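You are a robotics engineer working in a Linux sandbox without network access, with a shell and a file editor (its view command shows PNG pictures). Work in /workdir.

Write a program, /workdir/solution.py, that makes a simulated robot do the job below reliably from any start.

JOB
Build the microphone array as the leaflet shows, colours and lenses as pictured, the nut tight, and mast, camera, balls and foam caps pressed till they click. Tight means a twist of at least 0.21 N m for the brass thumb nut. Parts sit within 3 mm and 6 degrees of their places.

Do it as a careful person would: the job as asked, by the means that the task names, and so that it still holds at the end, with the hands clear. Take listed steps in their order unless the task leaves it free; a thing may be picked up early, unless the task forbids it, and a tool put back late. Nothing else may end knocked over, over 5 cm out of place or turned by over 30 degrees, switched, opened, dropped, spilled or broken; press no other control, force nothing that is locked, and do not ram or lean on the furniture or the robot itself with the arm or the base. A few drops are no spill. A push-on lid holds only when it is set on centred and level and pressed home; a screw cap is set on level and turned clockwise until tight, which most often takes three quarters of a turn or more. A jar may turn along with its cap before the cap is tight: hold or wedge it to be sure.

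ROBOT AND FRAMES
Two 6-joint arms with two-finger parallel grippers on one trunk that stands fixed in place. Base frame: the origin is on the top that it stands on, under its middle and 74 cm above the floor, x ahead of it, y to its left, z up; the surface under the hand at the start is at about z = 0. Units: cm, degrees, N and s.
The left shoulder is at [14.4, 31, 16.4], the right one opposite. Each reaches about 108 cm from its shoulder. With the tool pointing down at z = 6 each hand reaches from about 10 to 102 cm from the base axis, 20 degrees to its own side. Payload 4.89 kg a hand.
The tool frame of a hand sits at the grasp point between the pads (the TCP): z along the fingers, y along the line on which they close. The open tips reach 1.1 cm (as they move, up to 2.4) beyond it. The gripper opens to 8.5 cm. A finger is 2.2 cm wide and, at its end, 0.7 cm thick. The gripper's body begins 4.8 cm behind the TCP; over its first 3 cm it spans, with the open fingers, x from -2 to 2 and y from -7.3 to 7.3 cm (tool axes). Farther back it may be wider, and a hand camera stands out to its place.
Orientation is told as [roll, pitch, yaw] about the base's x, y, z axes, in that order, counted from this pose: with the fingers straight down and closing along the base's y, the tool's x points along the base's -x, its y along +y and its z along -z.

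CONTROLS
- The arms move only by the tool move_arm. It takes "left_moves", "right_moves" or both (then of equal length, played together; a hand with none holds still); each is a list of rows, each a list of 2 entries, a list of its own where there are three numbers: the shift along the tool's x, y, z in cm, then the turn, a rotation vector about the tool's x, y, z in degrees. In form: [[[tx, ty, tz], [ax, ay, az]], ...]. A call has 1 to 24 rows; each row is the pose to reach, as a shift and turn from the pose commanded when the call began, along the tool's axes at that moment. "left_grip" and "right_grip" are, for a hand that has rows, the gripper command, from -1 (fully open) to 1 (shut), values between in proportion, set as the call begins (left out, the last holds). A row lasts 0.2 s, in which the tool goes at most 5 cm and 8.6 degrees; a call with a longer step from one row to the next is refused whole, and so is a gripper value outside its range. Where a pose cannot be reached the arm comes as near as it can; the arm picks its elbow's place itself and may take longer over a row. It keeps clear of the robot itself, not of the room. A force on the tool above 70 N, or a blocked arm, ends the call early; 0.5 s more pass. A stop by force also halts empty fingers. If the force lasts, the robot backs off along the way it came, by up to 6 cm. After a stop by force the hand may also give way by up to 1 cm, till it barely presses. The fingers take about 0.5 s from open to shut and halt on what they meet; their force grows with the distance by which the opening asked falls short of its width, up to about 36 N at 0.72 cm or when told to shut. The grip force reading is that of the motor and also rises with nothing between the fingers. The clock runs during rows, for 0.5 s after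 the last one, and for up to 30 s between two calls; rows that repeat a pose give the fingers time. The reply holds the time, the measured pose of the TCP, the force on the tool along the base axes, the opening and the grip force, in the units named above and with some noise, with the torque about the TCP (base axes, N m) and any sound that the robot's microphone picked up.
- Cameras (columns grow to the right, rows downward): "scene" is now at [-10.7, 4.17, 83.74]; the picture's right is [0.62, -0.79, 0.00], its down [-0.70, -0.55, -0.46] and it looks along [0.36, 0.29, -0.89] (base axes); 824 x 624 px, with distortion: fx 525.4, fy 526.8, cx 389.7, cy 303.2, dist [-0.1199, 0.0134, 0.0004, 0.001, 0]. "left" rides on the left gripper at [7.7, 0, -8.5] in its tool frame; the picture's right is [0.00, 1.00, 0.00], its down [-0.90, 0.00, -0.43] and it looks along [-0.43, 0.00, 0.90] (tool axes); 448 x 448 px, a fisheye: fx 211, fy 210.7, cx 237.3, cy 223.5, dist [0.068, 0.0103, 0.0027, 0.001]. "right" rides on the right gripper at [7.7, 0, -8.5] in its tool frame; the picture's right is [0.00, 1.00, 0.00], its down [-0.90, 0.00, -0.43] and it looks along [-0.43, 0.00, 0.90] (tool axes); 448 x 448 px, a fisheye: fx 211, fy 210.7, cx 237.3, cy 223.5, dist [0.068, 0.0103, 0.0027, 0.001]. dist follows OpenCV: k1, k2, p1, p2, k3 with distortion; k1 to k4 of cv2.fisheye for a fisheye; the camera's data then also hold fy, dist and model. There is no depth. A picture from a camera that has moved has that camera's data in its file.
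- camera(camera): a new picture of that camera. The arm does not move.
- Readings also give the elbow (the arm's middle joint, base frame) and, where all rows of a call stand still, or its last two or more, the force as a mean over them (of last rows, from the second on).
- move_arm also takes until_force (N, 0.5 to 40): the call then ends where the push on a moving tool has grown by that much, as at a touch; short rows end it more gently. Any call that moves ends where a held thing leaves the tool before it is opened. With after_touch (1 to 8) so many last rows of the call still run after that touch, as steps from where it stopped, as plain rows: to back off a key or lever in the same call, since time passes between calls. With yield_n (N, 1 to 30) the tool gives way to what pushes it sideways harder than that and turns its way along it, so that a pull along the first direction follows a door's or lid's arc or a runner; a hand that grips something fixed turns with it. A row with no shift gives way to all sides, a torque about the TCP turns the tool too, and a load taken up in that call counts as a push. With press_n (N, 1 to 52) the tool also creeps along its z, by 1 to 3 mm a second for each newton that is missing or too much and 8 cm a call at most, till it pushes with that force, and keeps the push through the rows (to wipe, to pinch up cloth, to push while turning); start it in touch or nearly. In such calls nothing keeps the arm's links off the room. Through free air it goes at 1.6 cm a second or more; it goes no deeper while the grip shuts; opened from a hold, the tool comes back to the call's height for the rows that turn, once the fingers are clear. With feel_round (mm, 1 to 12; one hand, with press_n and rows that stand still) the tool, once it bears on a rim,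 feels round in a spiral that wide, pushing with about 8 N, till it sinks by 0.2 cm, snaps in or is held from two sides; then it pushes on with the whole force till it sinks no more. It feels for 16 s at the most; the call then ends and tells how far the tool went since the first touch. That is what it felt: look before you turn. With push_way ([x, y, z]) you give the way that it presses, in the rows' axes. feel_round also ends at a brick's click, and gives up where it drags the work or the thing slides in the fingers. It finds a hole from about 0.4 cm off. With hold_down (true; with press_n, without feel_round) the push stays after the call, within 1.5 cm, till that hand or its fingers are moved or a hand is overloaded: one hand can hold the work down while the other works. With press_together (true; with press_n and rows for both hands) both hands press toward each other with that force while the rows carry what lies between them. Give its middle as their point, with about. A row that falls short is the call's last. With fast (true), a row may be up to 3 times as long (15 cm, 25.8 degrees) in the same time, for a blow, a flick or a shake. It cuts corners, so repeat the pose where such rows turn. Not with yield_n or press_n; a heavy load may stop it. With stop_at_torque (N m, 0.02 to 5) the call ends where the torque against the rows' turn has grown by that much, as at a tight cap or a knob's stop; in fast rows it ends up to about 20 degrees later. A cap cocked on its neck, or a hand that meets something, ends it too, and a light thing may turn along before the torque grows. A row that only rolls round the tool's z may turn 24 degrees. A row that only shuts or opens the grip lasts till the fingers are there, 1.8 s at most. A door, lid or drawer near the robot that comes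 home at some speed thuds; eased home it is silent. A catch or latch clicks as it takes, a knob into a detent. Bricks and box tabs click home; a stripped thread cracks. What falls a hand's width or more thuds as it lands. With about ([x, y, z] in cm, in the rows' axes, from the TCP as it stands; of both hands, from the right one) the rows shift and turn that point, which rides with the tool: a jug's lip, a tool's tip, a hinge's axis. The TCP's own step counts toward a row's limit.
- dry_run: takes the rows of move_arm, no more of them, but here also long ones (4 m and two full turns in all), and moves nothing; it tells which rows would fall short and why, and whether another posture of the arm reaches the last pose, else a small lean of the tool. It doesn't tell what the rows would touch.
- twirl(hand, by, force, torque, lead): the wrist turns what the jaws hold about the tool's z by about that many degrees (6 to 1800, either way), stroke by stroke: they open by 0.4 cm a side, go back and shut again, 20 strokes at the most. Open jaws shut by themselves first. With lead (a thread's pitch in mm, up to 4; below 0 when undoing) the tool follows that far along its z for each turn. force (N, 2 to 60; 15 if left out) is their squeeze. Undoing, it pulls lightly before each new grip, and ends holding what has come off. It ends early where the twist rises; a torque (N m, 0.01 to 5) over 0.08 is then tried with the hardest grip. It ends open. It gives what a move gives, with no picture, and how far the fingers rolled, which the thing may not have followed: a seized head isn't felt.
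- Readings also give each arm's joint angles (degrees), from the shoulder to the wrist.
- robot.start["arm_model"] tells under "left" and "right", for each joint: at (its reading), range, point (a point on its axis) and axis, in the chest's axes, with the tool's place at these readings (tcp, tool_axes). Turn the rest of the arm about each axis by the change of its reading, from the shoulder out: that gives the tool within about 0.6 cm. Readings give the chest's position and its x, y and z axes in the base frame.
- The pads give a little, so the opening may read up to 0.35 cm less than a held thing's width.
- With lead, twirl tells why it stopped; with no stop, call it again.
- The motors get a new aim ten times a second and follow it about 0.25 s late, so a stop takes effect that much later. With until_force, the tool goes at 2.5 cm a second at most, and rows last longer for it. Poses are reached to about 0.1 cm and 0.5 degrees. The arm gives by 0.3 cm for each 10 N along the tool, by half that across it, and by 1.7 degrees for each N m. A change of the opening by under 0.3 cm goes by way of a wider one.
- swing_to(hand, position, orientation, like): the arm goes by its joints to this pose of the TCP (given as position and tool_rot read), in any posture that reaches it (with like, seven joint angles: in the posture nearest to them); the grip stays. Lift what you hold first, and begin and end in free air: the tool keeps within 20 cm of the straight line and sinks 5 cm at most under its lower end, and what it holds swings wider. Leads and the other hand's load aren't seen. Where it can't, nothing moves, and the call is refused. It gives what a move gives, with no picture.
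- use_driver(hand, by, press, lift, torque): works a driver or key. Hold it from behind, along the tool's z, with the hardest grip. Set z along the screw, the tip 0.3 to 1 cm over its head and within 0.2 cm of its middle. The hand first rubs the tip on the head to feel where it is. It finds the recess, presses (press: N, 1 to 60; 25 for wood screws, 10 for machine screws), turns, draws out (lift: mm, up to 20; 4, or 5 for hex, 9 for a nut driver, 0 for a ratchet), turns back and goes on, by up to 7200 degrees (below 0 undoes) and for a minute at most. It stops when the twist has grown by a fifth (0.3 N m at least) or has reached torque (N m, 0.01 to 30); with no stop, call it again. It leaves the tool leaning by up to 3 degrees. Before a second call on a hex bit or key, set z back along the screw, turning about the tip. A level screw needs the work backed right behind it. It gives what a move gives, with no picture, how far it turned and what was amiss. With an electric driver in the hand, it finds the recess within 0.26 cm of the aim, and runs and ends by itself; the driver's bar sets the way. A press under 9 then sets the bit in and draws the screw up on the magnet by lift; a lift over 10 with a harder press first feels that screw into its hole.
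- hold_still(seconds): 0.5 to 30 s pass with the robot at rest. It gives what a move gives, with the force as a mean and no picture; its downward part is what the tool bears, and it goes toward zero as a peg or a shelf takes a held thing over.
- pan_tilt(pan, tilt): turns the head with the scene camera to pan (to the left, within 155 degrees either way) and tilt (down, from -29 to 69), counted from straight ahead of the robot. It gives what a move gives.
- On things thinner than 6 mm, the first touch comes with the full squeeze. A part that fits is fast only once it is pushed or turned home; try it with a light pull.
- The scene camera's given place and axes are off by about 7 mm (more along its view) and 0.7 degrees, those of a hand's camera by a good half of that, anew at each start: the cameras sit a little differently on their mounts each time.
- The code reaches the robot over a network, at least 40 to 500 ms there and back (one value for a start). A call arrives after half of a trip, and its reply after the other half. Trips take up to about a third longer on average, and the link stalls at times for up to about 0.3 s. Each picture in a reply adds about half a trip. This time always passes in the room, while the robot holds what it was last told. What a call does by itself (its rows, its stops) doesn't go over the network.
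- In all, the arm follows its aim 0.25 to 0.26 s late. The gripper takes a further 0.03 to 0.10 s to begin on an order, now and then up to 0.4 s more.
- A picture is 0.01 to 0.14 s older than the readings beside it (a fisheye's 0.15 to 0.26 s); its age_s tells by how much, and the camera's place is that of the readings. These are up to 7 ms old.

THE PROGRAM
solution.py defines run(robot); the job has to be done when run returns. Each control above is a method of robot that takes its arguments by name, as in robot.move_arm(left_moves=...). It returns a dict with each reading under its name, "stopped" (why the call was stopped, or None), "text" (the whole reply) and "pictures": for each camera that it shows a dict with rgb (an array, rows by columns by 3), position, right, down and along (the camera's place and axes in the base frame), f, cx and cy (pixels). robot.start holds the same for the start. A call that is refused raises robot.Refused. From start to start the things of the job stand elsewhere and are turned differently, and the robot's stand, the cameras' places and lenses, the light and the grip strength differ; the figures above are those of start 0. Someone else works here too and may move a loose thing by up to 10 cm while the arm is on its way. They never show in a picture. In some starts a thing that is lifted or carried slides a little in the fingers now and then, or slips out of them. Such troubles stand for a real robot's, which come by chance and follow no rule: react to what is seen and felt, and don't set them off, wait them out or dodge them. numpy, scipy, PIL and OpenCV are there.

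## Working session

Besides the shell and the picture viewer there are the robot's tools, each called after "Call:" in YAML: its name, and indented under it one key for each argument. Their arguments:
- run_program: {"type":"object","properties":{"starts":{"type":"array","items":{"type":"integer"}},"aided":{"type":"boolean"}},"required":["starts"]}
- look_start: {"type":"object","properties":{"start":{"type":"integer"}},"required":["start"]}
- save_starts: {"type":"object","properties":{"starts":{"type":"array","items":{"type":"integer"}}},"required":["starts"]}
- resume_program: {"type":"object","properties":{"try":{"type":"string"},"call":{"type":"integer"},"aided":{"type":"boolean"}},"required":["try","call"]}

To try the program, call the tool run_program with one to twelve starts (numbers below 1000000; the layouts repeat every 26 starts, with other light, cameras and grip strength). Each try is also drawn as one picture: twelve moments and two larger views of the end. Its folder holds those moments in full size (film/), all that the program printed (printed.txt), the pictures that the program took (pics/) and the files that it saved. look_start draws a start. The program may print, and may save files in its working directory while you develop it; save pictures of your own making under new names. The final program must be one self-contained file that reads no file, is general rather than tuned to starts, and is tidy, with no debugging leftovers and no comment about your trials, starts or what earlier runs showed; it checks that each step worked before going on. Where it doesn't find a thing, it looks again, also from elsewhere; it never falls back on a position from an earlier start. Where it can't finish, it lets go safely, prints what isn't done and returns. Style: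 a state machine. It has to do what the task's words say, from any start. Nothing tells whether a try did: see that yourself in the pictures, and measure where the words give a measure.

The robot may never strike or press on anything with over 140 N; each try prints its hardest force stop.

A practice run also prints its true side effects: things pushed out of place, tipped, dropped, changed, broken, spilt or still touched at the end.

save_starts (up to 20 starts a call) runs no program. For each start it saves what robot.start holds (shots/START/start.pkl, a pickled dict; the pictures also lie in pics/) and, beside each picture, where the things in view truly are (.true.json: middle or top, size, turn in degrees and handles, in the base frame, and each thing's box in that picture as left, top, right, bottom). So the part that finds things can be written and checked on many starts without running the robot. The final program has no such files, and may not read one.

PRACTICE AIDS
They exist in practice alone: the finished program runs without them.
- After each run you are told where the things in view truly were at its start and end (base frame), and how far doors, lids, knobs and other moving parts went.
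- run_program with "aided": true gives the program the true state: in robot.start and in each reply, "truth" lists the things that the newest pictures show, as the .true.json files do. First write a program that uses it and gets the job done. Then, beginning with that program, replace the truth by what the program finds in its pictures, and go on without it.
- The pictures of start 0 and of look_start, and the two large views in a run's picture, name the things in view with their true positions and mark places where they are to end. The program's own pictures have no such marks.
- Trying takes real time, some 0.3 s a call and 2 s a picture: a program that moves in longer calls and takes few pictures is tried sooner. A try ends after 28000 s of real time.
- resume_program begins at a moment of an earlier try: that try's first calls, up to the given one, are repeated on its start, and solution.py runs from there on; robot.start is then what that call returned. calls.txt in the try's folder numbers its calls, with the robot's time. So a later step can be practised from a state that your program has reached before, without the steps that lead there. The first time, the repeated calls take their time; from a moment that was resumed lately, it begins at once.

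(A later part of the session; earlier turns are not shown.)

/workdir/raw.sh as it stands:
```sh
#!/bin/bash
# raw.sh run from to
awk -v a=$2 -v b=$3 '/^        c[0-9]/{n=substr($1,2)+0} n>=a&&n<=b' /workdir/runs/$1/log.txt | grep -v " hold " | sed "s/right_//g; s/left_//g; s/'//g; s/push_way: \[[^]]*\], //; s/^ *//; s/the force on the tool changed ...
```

```bash
cd /workdir && cat src/00_head.py src/30_shapes.py src/32_kinds.py src/35_scene.py
```

```text
"""Builds the microphone array of the leaflet with two arms and their hand cameras."""

import dataclasses
import functools
import heapq
import itertools

import cv2
import numpy as np
from scipy import ndimage, optimize
from scipy.spatial.transform import Rotation, Slerp

# ---------------------------------------------------------------- the kit

PLATE_TOP = 1.2
POSTS = (((-6.0, 0.0), 3.2), ((6.0, 0.0), 4.6), ((0.0, 6.0), 6.0))
SHOE = (0.0, -5.55)
RINGS = {"red": (-6.58, -6.58), "yellow": (6.58, -6.58), "green": (6.58, 6.58), "blue": (-6.58, 6.58)}

BASE = Shape(
    [
        Box(15, 15, 0, PLATE_TOP),
        Box(3.2, 3.2, PLATE_TOP, 3.4),
        Box(4.0, 2.2, PLATE_TOP, 1.65, SHOE),
        Box(1.55, 0.9, 1.65, 2.4, SHOE),
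        *(rod(1.0, PLATE_TOP, top, at) for at, top in POSTS),
        *(rod(0.4, top, top + 0.65, at) for at, top in POSTS),
    ],
    [Box(2.2, 2.2, PLATE_TOP, 3.4)],
    spacing=0.3,
)
CAMERA = Shape([Box(3.2, 2.1, 0, 0.7), RoundedBox(4.75, 2.2, 0.85, 3.4, 0.25), Box(4.15, 0.2, 1.1, 3.1, (0, -1.03))])
BALL = Shape([rod(1.3, 0, 1.1), Sphere(0.95, 1.75)], spacing=0.12)
MAST = Shape([Box(2, 2, 0, 8.45), Box(1.42, 1.42, 8.45, 9.15), rod(0.76, 9.15, 10.55)])
CROSS = Shape(
    [Box(4.2, 4.2, 0, 0.8), *(Box(16, 1.8, 0, 0.8, yaw=yaw) for yaw in (-45, 45))]
    + [rod(3.34, 0, 0.8, at) for at in RINGS.values()],
    [Box(1.5, 1.5, 0, 0.8)] + [rod(2.3, 0, 0.8, at) for at in RINGS.values()],
    spacing=0.3,
)
NUT = Shape([Lathe([(0.95, 0), (0.95, 0.55), (1.47, 0.55), (1.47, 1.5)])], [rod(1.1, 0, 1.5)], spacing=0.15)
MOUNT = Shape([Lathe([(1.0, 0), (1.11, 0.2), (1.11, 0.9), (1.5, 0.9), (1.5, 1.8)])], [rod(1.48, 0, 1.8)], spacing=0.15)
MIC_HEAD = Shape([Lathe([(1.09, 2.9), (1.09, 4.2), (0.69, 4.2), (0.69, 6.2)])], spacing=0.15)
MIC = Shape([rod(1.38, 0, 2.9), *MIC_HEAD.solids], spacing=0.15)
CAP = Shape([rod(2.82, 0, 2.33), Sphere(1.42, 2.33)], spacing=0.15)


@dataclasses.dataclass(eq=False)
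class Kind:
    """A sort of thing: how it looks and how it is gripped.

    marks pairs a tone with points of the thing that show it. period is the turn after which it
    looks the same, 0 if it is round. The fingers close on the point at the height pinch on its
    axis, and their tips go depth beyond that point.
    """

    name: str
    shape: Shape
    marks: list
    count: int = 1
    period: float = 0.0
    pinch: float = 0.0
    depth: float = 0.0
    width: float = 0.0
    foot: float = 0.0

    @property
    def tone(self):
        return self.marks[0][0]

    @property
    def free(self):
        """The ways in which a fit may move it while it stands."""
        return SLIDE_TURN if self.period else SLIDE

    def resting(self, tilt=(0, 0, 0)):
        """The pose in which it stands or lies with its middle over the origin."""
        if not any(tilt):
            return Pose([0, 0, self.foot])
        axes = turn(tilt)
        return Pose([*(-axes @ self.shape.middle)[:2], -(self.shape.hull @ axes.T)[:, 2].min()], axes)


def microphone(colour):
    marks = [(colour, circle(0.9, 3.6)), (colour, circle(0.9, 3.2)), ("grey", circle(0.3, 6.1, 4))]
    return Kind(f"{colour} microphone", MIC, marks, pinch=3.7, depth=0.5, width=2.2, foot=RACK_FLOOR)


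RACK_FLOOR, RACK_TOP, CAMERA_DEPTH = 0.6, 3.5, 2.25
PLATE_RIM = around(lattice((-6.8, 6.8), (-6.8, 6.8), (PLATE_TOP,))[[0, 1, 3, 2]], 2.5)
KIT = {
    kind.name: kind
    for kind in (
        Kind("base", BASE, [("dark", PLATE_RIM), ("pale", lattice((-1.4, 1.4), (-6.1, -5), (1.65,)))], 1, 360, 2.2, 0.8, 8.1),
        Kind(
            "cross",
            CROSS,
            [("pale", np.concatenate([circle(1.4, 0.8, 4, at) for at in ((0, 0), *RINGS.values())]))]
            + [(colour, np.outer((0.45, 0.55, 0.65), [*at, 0]) + 0.8 * UP) for colour, at in RINGS.items()],
            period=360,
            pinch=0.7,
            depth=0.55,
            width=4.66,
        ),
        Kind("camera", CAMERA, [("grey", lattice((-1.9, -0.7, 0.7, 1.9), (-0.6, 0.6), (3.0,)))], 1, 180, 2.1, 1.0, 4.78),
        Kind("mast", MAST, [("grey", circle(0.65, 8.6))], 1, 90, 7.0, 1.5, 2.03),
        Kind("nut", NUT, [("yellow", circle(1.05, 1.3))], 1, 0, 1.05, 0.55, 2.92),
        Kind("ball", BALL, [("pale", circle(0.45, 1.8, 6))], 3, 0, 1.75, 0.75, 1.8),
        Kind("mount", MOUNT, [("dark", circle(1.1, 1.6))], 4, 0, 1.35, 0.3, 2.95),
        Kind("cap", CAP, [("black", np.r_[circle(0.95, 1.2), circle(0.95, 2.5)])], 4, 0, 1.6, 0.8, 2.9),
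        *(microphone(colour) for colour in RINGS),
    )
}


@dataclasses.dataclass
class Step:
    """Where a part goes: seat counts from the part named frame, and it is aimed by the part named guide.

    The part meets its neighbour at the height entry over its seat.
    """

    name: str
    frame: str
    seat: Pose
    guide: str
    entry: float
    clicks: bool = False


CROSS_HEIGHT, THREAD = 9.7, 0.75
STEPS = (
    Step("base", "station", Pose(), "", 0.0),
    Step("camera", "base", Pose([*SHOE, 1.7]), "base", 0.75, clicks=True),
    *(Step("ball", "base", Pose([*at, top]), "base", 0.65, clicks=True) for at, top in POSTS),
    Step("mast", "base", Pose([0, 0, PLATE_TOP]), "base", 2.2, clicks=True),
    Step("cross", "base", Pose([0, 0, CROSS_HEIGHT]), "mast", 2.05),
    Step("nut", "cross", Pose([0, 0, 0.8 + THREAD]), "cross", 0.5),
    *(Step("mount", "cross", Pose([*at, 0]), "cross", 0.8) for at in RINGS.values()),
    *(Step(f"{colour} microphone", "cross", Pose([*at, -1.0]), "cross", 2.8) for colour, at in RINGS.items()),
    *(Step("cap", "cross", Pose([*at, 3.2]), "cross", 2.0, clicks=True) for at in RINGS.values()),
)


# ---------------------------------------------------------------- finding things

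WORK_AREA = np.array([[-6.0, -30.0], [64.0, 98.0]])
FAR = 4.0


class Chart:
    """What several views show on level planes, in a grid over the table below their cameras."""

    def __init__(self, views, cell=0.3):
        self.views, self.cell = views, cell
        eyes = np.array([view.eye for view in views])
        self.spans = np.stack([eyes[:, :2] - 1.2 * eyes[:, 2:], eyes[:, :2] + 1.2 * eyes[:, 2:]], 1)
        self.corner = self.spans.min((0, 1))
        self.size = tuple(np.ceil(np.ptp(self.spans, axis=(0, 1)) / cell).astype(int) + 1)
        self.layers = {}

    def layer(self, tone, height):
        """The share of views that see a tone at each point of a plane; steep and near views count most."""
        key = tone, round(height / 0.4) * 0.4
        if key not in self.layers:
            total, weights = np.zeros(self.size, np.float32), np.full(self.size, 1e-6, np.float32)
            for view, span in zip(self.views, self.spans):
                low, high = ((span - self.corner) / self.cell).astype(int)
                points = grid_points(self.corner + low * self.cell, high - low, self.cell, key[1])
                pixels, window = view.project(points), np.s_[low[0] : high[0], low[1] : high[1]]
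                weight = view.sample(view.clear, pixels) * unit(view.eye - points)[..., 2] ** 6 / view.eye[2] ** 2
                total[window] += weight * view.sample(getattr(view.tones, tone), pixels)
                weights[window] += weight
            self.layers[key] = total / weights
        return self.layers[key]

    def peaks(self, terms, yaws, least, apart):
        """Upright poses, best first, at which the weighted tones at the terms' points add up to the least score."""
        pad = 2 + int(max(np.hypot(*points[:, :2].T).max() for _, _, points in terms) / self.cell)
        padded = functools.cache(lambda tone, height: np.pad(self.layer(tone, height), pad))
        best, turned = np.full(self.size, -np.inf, np.float32), np.zeros(self.size)
        for yaw in yaws:
            score = np.zeros(self.size, np.float32)
            for weight, tone, points in terms:
                steps = np.rint(standing((0, 0, 0), yaw).apply(points)[:, :2] / self.cell).astype(int) + pad
                for (row, col), height in zip(steps, points[:, 2].round(1)):
                    shifted = padded(tone, height)[row : row + self.size[0], col : col + self.size[1]]
                    score += np.float32(weight / len(points)) * shifted
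            score = cv2.GaussianBlur(score, (0, 0), 0.8)
            turned[score > best] = yaw
            best = np.maximum(best, score)
        tops = np.argwhere((best > least) & (best == ndimage.maximum_filter(best, int(2 * apart / self.cell))))
        found = [(best[r, c], standing([*(self.corner + self.cell * np.array([r, c])), 0], turned[r, c])) for r, c in tops]
        return sorted(found, key=lambda peak: -peak[0])


@dataclasses.dataclass(eq=False)
class Part:
    """One thing of the kit; its state is loose, held or fitted."""

    kind: Kind
    pose: Pose
    state: str = "loose"

    @property
    def middle(self):
        return self.pose.apply(self.kind.shape.middle)

    @property
    def marks(self):
        return self.pose.apply(self.kind.marks[0][1])

    @property
    def blocks(self):
        return [block.placed(self.pose) for block in self.kind.shape.blocks]

    @property
    def top(self):
        return self.pose.apply(self.kind.shape.hull)[:, 2].max()

    def likeness(self, view):
        """How much a view shows the part's tones where they should be."""
        return np.mean([tone_share([view], tone, self.pose.apply(points), 0) or 0 for tone, points in self.kind.marks])

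    def shows_in(self, view):
        """Whether a view shows the part's tone, or at least not the table's, where the part should be."""
        own, wood = (tone_share([view], tone, self.marks, 0.3) for tone in (self.kind.tone, "wood"))
        return own is not None and (own > 0.5 or wood < 0.3)


def tone_share(views, tone, points, least=0.6):
    """How much the points show a tone in the views that see enough of them, or None if no view does."""
    shares = []
    for view in views:
        seen = view.sees(points)
        if seen.mean() > least:
            shares.append(view.sample(getattr(view.tones, tone), view.project(points[seen])[None]).mean())
    return float(np.mean(shares)) if shares else None


def best_views(views, points, count=4):
    """The nearest views that show some of the points."""
    showing = [view for view in views if view.sees(points).mean() > 0.3]
    return sorted(showing, key=lambda view: np.linalg.norm(view.eye - points.mean(0)))[:count]


def sightings(chart, kind, rest, room):
    """Parts of a kind that the chart shows in a resting pose where there is room, with the merit of each."""
    marks = [(tone, rest.apply(points)) for tone, points in kind.marks]
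    grown = (rest.apply(kind.shape.hull)[:, None] + circle(0.65, 0, 12)).reshape(-1, 3)
    outline = around(cv2.convexHull(grown[:, :2].astype(np.float32))[:, 0], 0.1)
    outline = outline[np.linspace(0, len(outline), 20, endpoint=False).astype(int)]
    outline = np.c_[outline, np.full(len(outline), marks[0][1][:, 2].mean() - 0.3)]
    terms = [(1 / len(marks), tone, points) for tone, points in marks] + [(-1, kind.tone, outline)]
    period = kind.period if rest.tilt < 1 else 360
    step = min(15, 70 / kind.shape.reach)
    swing = 0 if not period else 45 if period == 90 else step
    peaks = chart.peaks(terms, np.arange(0, period or 1, step), 0.45, 1.2)
    peaks = (peak for peak in peaks if in_work_area(peak[1].p) and room.admits(Part(kind, peak[1] * rest)))
    found = []
    for score, place in itertools.islice(peaks, 2 * kind.count + 4):
        part = Part(kind, place * rest)
        views = best_views(chart.views, part.marks)
        if (tone_share(views, "wood", place.apply(outline), 0.3) or 0) > 0.35:
            fit = fit_shape(views, kind.shape, part.pose, SLIDE_TURN if period else SLIDE, 0.5, swing)
            if kind.name == "camera":
                facing = face_forward(best_views(chart.views, part.marks, 12), fit.pose)
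                fit = fit_shape(views, kind.shape, facing, SLIDE_TURN, 0.2)
            if fit.support > 0.45 and score * fit.support > 0.28:
                found.append((score * fit.support, Part(kind, fit.pose)))
    return found


def face_forward(views, pose):
    """The stereo camera's pose, turned about if the best view of its sides shows the black front on the other one."""
    middle = pose.apply(CAMERA.middle)
    view = max(views, key=lambda view: abs((view.eye - middle) @ pose.R[:, 1]) / np.sum((view.eye - middle) ** 2))
    side = np.sign(pose.inverse().apply(view.eye)[1])
    face = pose.apply(lattice(np.linspace(-1.7, 1.7, 15), (1.12 * side,), np.linspace(1.5, 2.7, 5)))
    black = np.percentile(view.sample(view.tones.light, view.project(face)[None]), 30) < -0.88
    return pose * standing((0, 0, 0), 0 if black == (side < 0) else 180)


def in_work_area(point):
    return bool(np.all((point[:2] > WORK_AREA[0]) & (point[:2] < WORK_AREA[1])))


class Room:
    """Blocks that things and hands have to keep clear of."""

    def __init__(self, blocks):
        self.places = np.array([block.pose.p for block in blocks])
        self.axes = np.array([block.pose.R for block in blocks])
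        self.halves = np.array([block.half for block in blocks], float)
        self.radii = np.array([block.radius for block in blocks])
        self.bounds = np.linalg.norm(self.halves, axis=1) + self.radii

    def gaps(self, points, radii=0.0):
        """The distance from each block to the nearest of the balls, counted up to FAR."""
        middle = points.mean(0)
        spread = (np.linalg.norm(points - middle, axis=1) + radii).max()
        near = np.linalg.norm(self.places - middle, axis=1) < self.bounds + spread + FAR
        local = (points - self.places[near, None]) @ self.axes[near]
        x, y, z = np.moveaxis(np.abs(local) - self.halves[near, None], -1, 0)
        across = corner_distance(x, y) - self.radii[near, None]
        gaps = np.full(len(near), FAR)
        gaps[near] = np.minimum((corner_distance(across, z) - radii).min(1), FAR)
        return gaps

    def admits(self, part):
        return self.gaps(part.middle[None]).min() > 0.4


def corner_distance(first, second):
    return np.hypot(np.maximum(first, 0), np.maximum(second, 0)) + np.minimum(np.maximum(first, second), 0)


def column(place, radius, height):
    return Block(Pose([*place[:2], height / 2]), (0, 0, height / 2), radius)


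class Scene:
    """What is known of the things on the table."""

    def __init__(self, pillars):
        self.pillars, self.parts, self.free_table = pillars, [], None
        self.leaflet, self.rack, self.aside = [], [], []

    def named(self, name, state):
        return [part for part in self.parts if part.kind.name == name and part.state == state]

    def lacking(self):
        return [kind for kind in KIT.values() if sum(part.kind is kind for part in self.parts) < kind.count]

    def blocks(self, without=None):
        placed = [part for part in self.parts if part is not without and part.state != "held"]
        return self.leaflet + self.rack + self.aside + [block for part in placed for block in part.blocks]

    def taken(self):
        """The room in which no further part can lie."""
        return Room(self.pillars + self.leaflet + [b for part in self.parts if part.state != "held" for b in part.blocks])

    def find_leaflet(self, views):
        """Find the leaflet by its lower and side edges and block the room that it and its stand take up."""
        lean, along = Pose(axes=turn([0, 28, 0])), np.linspace(-20, 20, 11)
        terms = [
            (1.0, "grey", lean.apply(np.r_[lattice((0,), along, (0.8,)), lattice((0,), (-20.2, 20.2), (3, 6, 9, 12))])),
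            (0.5, "wood", lattice((-1.2,), along, (0,))),
            (0.5, "wood", lean.apply(lattice((0,), (-22.5, 22.5), (0, 3, 6)))),
        ]
        peaks = Chart(views, 0.5).peaks(terms, np.arange(-60, 61, 2), 1.55, 10)
        if peaks:
            sheet, stand = Block(lean * Pose([3.2, 0, 15]), (3.5, 21.3, 15)), Block(Pose([16, 0, 8]), (7, 21.3, 8))
            self.leaflet = [block.placed(peaks[0][1]) for block in (sheet, stand)]
        return bool(peaks)

    def chart_table(self, views):
        """Note, for a grid of spots, half the side of the largest square of bare table round each."""
        chart = Chart(views, 0.5)
        spots, bare = grid_points(chart.corner, chart.size, chart.cell), chart.layer("wood", 0) > 0.6
        for part in self.parts:
            bare |= np.linalg.norm(spots - part.pose.p, axis=-1) < part.kind.shape.reach / 2 + 1.5
        reach = ndimage.distance_transform_cdt(np.pad(bare, 1))[1:-1, 1:-1] * chart.cell
        self.free_table = spots[::3, ::3].reshape(-1, 3), reach[::3, ::3].ravel()

    def fence_off(self, spot):
        """Block the room of whatever stands to the right of the bare table round a spot."""
        spots, bare = self.free_table
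        covered = spots[(bare == 0) & (np.abs(spots[:, 0] - spot[0]) < 3) & (spots[:, 1] < spot[1]), 1]
        edge = covered.max(initial=spot[1] - 30) + 1
        self.aside = [Block(Pose([x + 25, edge - 40, 0]), (25, 40, top)) for x, top in ((15, 7), (42, 16), (48, 28))]

    def review(self, views):
        """Forget the loose parts that the views show to be gone, and look in them for all that are lacking."""
        for part in [part for part in self.parts if part.state == "loose"]:
            steep = [view for view in views if unit(view.eye - part.middle)[2] > 0.72]
            share = tone_share(steep, part.kind.tone, part.marks)
            if share is not None and share < 0.2 and tone_share(steep, "wood", part.marks) > 0.6:
                self.parts.remove(part)
        if not self.lacking():
            return
        chart = Chart(views)
        for kinds in ([KIT["base"]], [KIT["cross"]], KIT.values()):
            room = self.taken()
            found = [s for kind in kinds if kind in self.lacking() for s in sightings(chart, kind, kind.resting(), room)]
            for _, part in sorted(found, key=lambda sighting: -sighting[0]):
                if part.kind in self.lacking() and self.taken().admits(part):
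                    self.parts.append(part)
        self.place_rack()

    def place_rack(self):
        """Block the room of the rack, which runs along the microphones that stand in it."""
        feet = [part.pose.p for part in self.parts if part.state == "loose" and 0 < part.pose.p[2] == part.kind.foot]
        along = bearing(max((a - b for a in feet for b in feet), key=np.linalg.norm, default=UP))
        for foot in feet:
            if not any(np.linalg.norm((block.pose.p - foot)[:2]) < 1 for block in self.rack):
                self.rack.append(Block(standing([*foot[:2], RACK_TOP / 2], along), (2.9, 2.3, RACK_TOP / 2)))
```

```bash
cd /workdir && ./lg.sh 032_start6 300 20; ./raw.sh 032_start6 0 70 230 | head -90; cat dev/dbg.py
```

```text
 GET_BEARINGS TAKE_STOCK !!! Trouble('the left arm stopped short: stopped in row 5 (left hand): the force on the tool passed its limit  RECOVER TAKE_STOCK !!! Trouble('the left arm stopped short: stopped in row 5 (left hand): the force on the tool passed its limit  RECOVER TAKE_STOCK !!! Trouble('th
get_bearings [base] right t0.0 c0 w0 p1
c1 move {moves: 5} t1.7 [29.44, 76.96, 36.02] [0.0, 0.0, 0.0] F [1.3, 0.1, -1.1] w 8.52 0.0 M [-0.02, -0.03, 0.01] 
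c2 move {moves: 5} t3.4 [46.95, 6.8, 36.04] [0.0, 0.0, 0.0] F [0.2, -1.0, -0.8] w 8.52 0.0 M [0.0, -0.02, 0.01] 
c4 move {moves: 5, grip: -1.0} t5.4 [46.0, -7.97, 35.99] [0.2, 0.0, 0.0] F [0.0, -0.1, 1.3] w 8.52 0.1 M [-0.02, -0.03, 0.01] 
c8 move {moves: 12, grip: -1.0} t10.5 [46.04, -10.01, 35.98] [-0.1, -0.2, 84.9] F [-1.2, 0.1, 0.2] w 8.52 0.0 M [-0.02, -0.01, -0.02] 
c9 move {moves: 12, grip: -1.0} t13.6 [46.03, -11.99, 35.96] [0.1, 0.0, 169.9] F [-0.1, -0.6, 0.5] w 8.52 0.0 M [0.03, 0.03, -0.02] 
c13 move {moves: 12} t18.6 [44.66, -39.18, 42.0] [0.2, -0.2, 85.3] F [-0.3, 0.0, -0.4] w 8.52 0.1 M [0.02, 0.01, -0.02] 
c14 move {moves: 12} t21.7 [30.02, -54.85, 48.07] [-0.4, -0.3, -0.2] F [-0.4, 0.3, 0.2] w 8.52 0.1 M [0.02, -0.02, -0.04] 
c16 move {moves: 5, grip: -1.0} t23.6 [34.05, 61.98, 35.91] [-0.1, 0.0, 20.1] F [-0.9, -0.2, 1.1] w 8.52 0.1 M [0.0, -0.03, -0.03] 
c20 move {moves: 11, grip: -1.0} t28.4 [34.75, 51.17, 36.01] [-0.2, -0.4, 95.1] F [-0.6, 0.2, 0.0] w 8.52 0.1 M [0.02, 0.0, -0.03] 
c21 move {moves: 11, grip: -1.0} t31.6 [32.09, 42.0, 35.97] [0.0, -0.2, 170.1] F [0.8, 0.4, -0.6] w 8.52 0.1 M [0.01, 0.01, 0.0] 
take_stock [base] left t32.9 c23 w38 p2
c25 move {moves: 11, grip: -1.0} t36.8 [33.81, 51.52, 28.98] [-0.1, 0.4, 94.6] F [0.3, 0.2, 0.1] w 8.52 0.0 M [0.01, 0.01, 0.01] 
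c26 move {moves: 11, grip: -1.0} t39.7 [32.03, 62.0, 22.15] [0.3, 0.1, 20.2] F [-0.6, -0.3, 0.5] w 8.52 0.0 M [0.01, -0.03, -0.01] 
c30 move {moves: 6, grip: -1.0} t43.6 [31.93, 78.96, 22.0] [0.1, -0.4, 0.0] F [0.0, 0.0, -0.5] w 8.52 0.0 M [0.01, 0.06, 0.01] 
c34 move {moves: 12, grip: -1.0} t48.6 [29.9, 76.34, 21.97] [0.1, -0.3, 83.7] F [-0.1, 0.5, -0.1] w 8.52 0.1 M [0.0, 0.03, -0.03] 
c35 move {moves: 11, grip: -1.0} t51.5 [27.97, 74.09, 22.04] [0.1, 0.0, 160.1] F [0.8, -0.6, 1.3] w 8.52 0.0 M [-0.01, 0.0, -0.02] 
c39 move {moves: 11, grip: -1.0} t56.3 [21.98, 75.95, 22.04] [-0.2, 0.1, 89.9] F [-0.4, -0.6, 0.4] w 8.52 0.1 M [-0.01, 0.03, -0.05] 
c43 move {moves: 6, grip: -1.0} t60.1 [12.03, 78.05, 22.02] [0.0, 0.2, 59.9] F [0.2, 1.9, -0.3] w 8.52 0.1 M [-0.01, 0.0, 0.04] 
c47 move {moves: 15, grip: -1.0} t65.8 [20.03, 75.97, 21.96] [-0.3, 0.2, -39.9] F [-0.7, -0.5, 1.0] w 8.52 0.0 M [-0.01, -0.01, 0.02] 
c51 move {moves: 2, grip: -1.0} t68.7 [19.99, 75.98, 24.45] [-0.2, 0.2, -39.8] F [-1.3, 0.2, -0.5] w 8.52 0.1 M [-0.05, -0.03, 0.02] 
c52 move {moves: 16, grip: -1.0} t72.7 [67.72, 41.44, 24.68] [0.3, 0.3, -16.3] F [0.3, 0.6, -0.5] w 8.52 0.1 M [0.01, -0.01, 0.0] 
c53 move {moves: 15, grip: -1.0} t74.3 [69.97, 29.13, 24.67] [-1.4, -4.1, -10.9] F [0.4, 0.6, -0.8] w 8.52 0.0 M [0.02, 0.0, 0.01] [stops so far: 1, the hardest at 73 N, stopped in row 5 : the force on the tool passed its limit at
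!!! Trouble(the left arm stopped short: stopped in row 5 : the force on the tool passed its limit at 73 N (the readings are from after the stop)
recover [base] left t74.3 c53 w85 p2
c54 move {moves: 1} t75.2 [69.93, 29.18, 24.7] [-1.2, -3.4, -11.2] F [-0.3, -0.3, -0.2] w 8.52 0.1 M [-0.04, 0.0, 0.0] [stops so far: 1, the hardest at 73 N]
take_stock [base] left t75.2 c54 w86 p2
c56 move {moves: 3, grip: -1.0} t76.9 [70.0, 29.11, 32.02] [-1.1, -3.6, -11.2] F [-1.9, 0.5, 1.7] w 8.52 0.1 M [-0.03, -0.23, 0.06] [stops so far: 1, the hardest at 73 N]
c57 move {moves: 14, grip: -1.0} t80.4 [31.85, 62.05, 32.31] [0.0, 0.2, 20.0] F [0.0, 0.8, -0.2] w 8.52 0.1 M [-0.01, -0.02, -0.01] [stops so far: 1, the hardest at 73 N]
c58 move {moves: 4, grip: -1.0} t82.0 [32.05, 61.97, 22.03] [0.1, 0.5, 20.0] F [0.1, 0.1, -0.5] w 8.52 0.1 M [0.01, -0.01, 0.0] [stops so far: 1, the hardest at 73 N]
c62 move {moves: 6, grip: -1.0} t85.7 [32.04, 79.04, 21.89] [-0.1, -0.2, 0.0] F [0.4, 1.3, 0.8] w 8.52 0.1 M [0.0, -0.03, -0.03] [stops so far: 1, the hardest at 73 N]
c66 move {moves: 12, grip: -1.0} t90.7 [29.82, 76.41, 21.93] [0.0, -0.2, 83.9] F [0.3, 0.4, 0.4] w 8.52 0.0 M [0.02, -0.01, 0.01] [stops so far: 1, the hardest at 73 N]
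c67 move {moves: 11, grip: -1.0} t93.7 [28.02, 73.97, 22.04] [0.2, -0.2, 159.8] F [-0.7, 0.0, -1.1] w 8.52 0.0 M [0.03, 0.0, 0.02] [stops so far: 1, the hardest at 73 N]


import pickle, time, traceback
np.set_printoptions(precision=2,suppress=True,linewidth=200)
_N=[0,0]; _B=[None]
def L(*a):
    with open('log.txt','a') as f: print(*a,file=f)
def ps(p): return f"{p.p} y{p.yaw:.1f} t{p.tilt:.1f}"
_TN={'base':'array base','cross':'white cross','camera':'stereo camera'}
def _truth(arm,part,pose):
    T=[t for t in arm.readings.get('truth') or [] if all(w in t['name'] for w in part.kind.name.split())]
    if not T: return ''
    m=pose.apply(part.kind.shape.middle); t=min(T,key=lambda t:np.linalg.norm(np.array(t['centre'])-m))
    if np.linalg.norm(np.array(t['centre'])-m)>5: return ''
    return f"tb {np.array(t['centre'])-m} yaw {t['yaw']} tilt {t['tilt']}"
_look=Arm.look
def _look2(self):
    v=_look(self); b=_B[0]
    rec=dict(side=self.side,pic=v.picture,mount=self.mounting.copy(),tool=(v.tool.p,v.tool.R),opening=v.opening,t=self.readings['t'],truth=self.readings.get('truth'),state=getattr(b,'_state',None))
    if b is not None:
        rec['parts']=[(p.kind.name,p.pose.p,p.pose.R,p.state) for p in b.scene.parts]
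        rec['part']=b.scene.parts.index(b.part) if b.part in b.scene.parts else None
        rec['hold']=(b.hold.p,b.hold.R) if b.hold else None
        rec['step']=b.steps[0].name if b.steps else None
    v.n=_N[0]; _N[0]+=1
    rec['pic']=dict(rec['pic']); rec['pic']['rgb']=cv2.imencode('.jpg',np.ascontiguousarray(rec['pic']['rgb']),[1,97,cv2.IMWRITE_JPEG_SAMPLING_FACTOR,cv2.IMWRITE_JPEG_SAMPLING_FACTOR_444])[1]
    with open('views.pkl','ab') as f: pickle.dump(rec,f)
    if b is not None and b.part is not None:
        L(f'      view {v.n}', _truth(self,b.part,self.pose*b.hold if b.hold and b.arm is self else b.part.pose))
    return v
Arm.look=_look2
_call=Arm.call
def _call2(self,control,**kw):
    _N[1]+=1
    try: r=_call(self,control,**kw)
    except Exception as e:
        L('      REFUSED',control,e); raise
    if control!='camera':
        h=self.side; l=self.readings
        extra=[x for x in r['text'].split('\n') if x and not x.startswith(('left_','right_','chest','head','t:','left joints','right joints','pictures','truth'))]
        o={k:(len(v) if k.endswith('moves') else v) for k,v in kw.items()}
        L(f"        c{_RC[0]} {control[:4]} {o} t{l['t']}",l[h+'_position'],l[h+'_tool_rot'],'F',l[h+'_contact_force'],'w',l[h+'_grip_width'],l[h+'_finger_force'],'M',l[h+'_moment'],[e[:110] for e in extra] or '')
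    return r
Arm.call=_call2
_fit=fit_shape
def fit_shape(views,shape,pose,free,*a,**k):
    f=_fit(views,shape,pose,free,*a,**k)
    import sys
    if sys._getframe(1).f_code.co_name!='sightings':
        nm=[k for k,v in globals().items() if v is shape]
        L(f"      fit {nm[0] if nm else ''} {free} sup {f.support:.2f} n{f.count} change {pose.gap(f.pose)}")
    return f
_cal=calibrate
def calibrate(v,m):
    r=_cal(v,m); L('      calib',len(v),r); return r
def _wrap(name):
    f=getattr(Builder,name)
    def g(self):
        _B[0]=self; self._state=name; t=time.process_time()
        L(f"{name} [{self.steps[0].name if self.steps else ''}] {self.arm.side} t{self.arm.readings['t']} c{_RC[0]} w{time.time()-_T0:.0f} p{time.process_time():.0f}")
        try: r=f(self)
        except Exception as e:
            L('   !!!',repr(e))
            if not isinstance(e,(Trouble,self.robot.Refused)): L(traceback.format_exc())
            raise
        finally:
            dt=time.process_time()-t
            if dt>2: L(f'      cpu {dt:.1f}')
        if name=='choose_station':
            L('      station',self.station.p,'lacking',[k.name for k in self.scene.lacking()])
        if name=='approach' and self.grip: L('      grip',ps(self.grip.tool),'cost %.2f'%self.grip.cost,'open',self.grip.opening,'relay',self.relay,'part',ps(self.part.pose))
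        return r
    g.__name__=name; setattr(Builder,name,g)
import re as _re, inspect as _in
for _n,_f in list(vars(Builder).items()):
    if _in.isfunction(_f) and _f.__code__.co_argcount==1 and _n in 'get_bearings take_stock choose_station choose search approach sight take lift carry set_down aim insert tighten release next_step recover finish inspect find_work press_home retake put_back verify check'.split(): _wrap(_n)

_RC=[0]; _RESUME=None; _T0=time.time(); _LIMIT=3000
class _Robot:
    def __init__(s,r): s._r=r; s.start=r.start; s.Refused=r.Refused
    def __getattr__(s,n):
        f=getattr(s._r,n)
        def g(**k):
            _RC[0]+=1; s.n=s.__dict__.get('n',0)+1
            if s.n>1500 or time.time()-_T0>_LIMIT or time.process_time()>900: raise RuntimeError('dev limit')
            r=f(**k)
            if n=='dry_run' and 'every row' not in r['text']: L('        dry',r['text'][r['text'].find('('):][:130])
            return r
        return g
_blk=lambda bs:[(b.pose.p,b.pose.R,b.half,b.radius) for b in bs]
_unblk=lambda bs:[Block(Pose(p,R),h,r) for p,R,h,r in bs]
_choose=Builder.choose
def _choose2(self):
    sc=self.scene
    snap=dict(call=_RC[0],parts=[(p.kind.name,p.pose.p,p.pose.R,p.state) for p in sc.parts],leaflet=_blk(sc.leaflet),rack=_blk(sc.rack),aside=_blk(sc.aside),free=sc.free_table,station=(self.station.p,self.station.R),mounts=(self.left.mounting,self.right.mounting),steps=len(self.steps),arm=self.arm.side)
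    with open('snaps.pkl','ab') as f: pickle.dump(snap,f)
    L('   SNAP',_RC[0])
    return _choose(self)
_choose2.__name__='choose'; Builder.choose=_choose2
def restore(robot,s):
    b=Builder(robot); sc=b.scene; _RC[0]=s['call']
    sc.parts=[Part(KIT[k],Pose(p,R),st) for k,p,R,st in s['parts']]; sc.leaflet=_unblk(s['leaflet']); sc.rack=_unblk(s['rack']); sc.aside=_unblk(s['aside']); sc.free_table=s['free']
    b.station=Pose(*s['station']); b.left.mounting,b.right.mounting=s['mounts']; b.steps=list(STEPS[len(STEPS)-s['steps']:]); b.arm=getattr(b,s['arm'])
    return b
def run(robot):
    robot=_Robot(robot)
    if _RESUME is None: return Builder(robot).run()
    import base64,zlib
    b=restore(robot,pickle.loads(zlib.decompress(base64.b64decode(_RESUME)))); b.get_bearings=b.choose
    if '_hook' in globals(): _hook(b)
    b.run()
```

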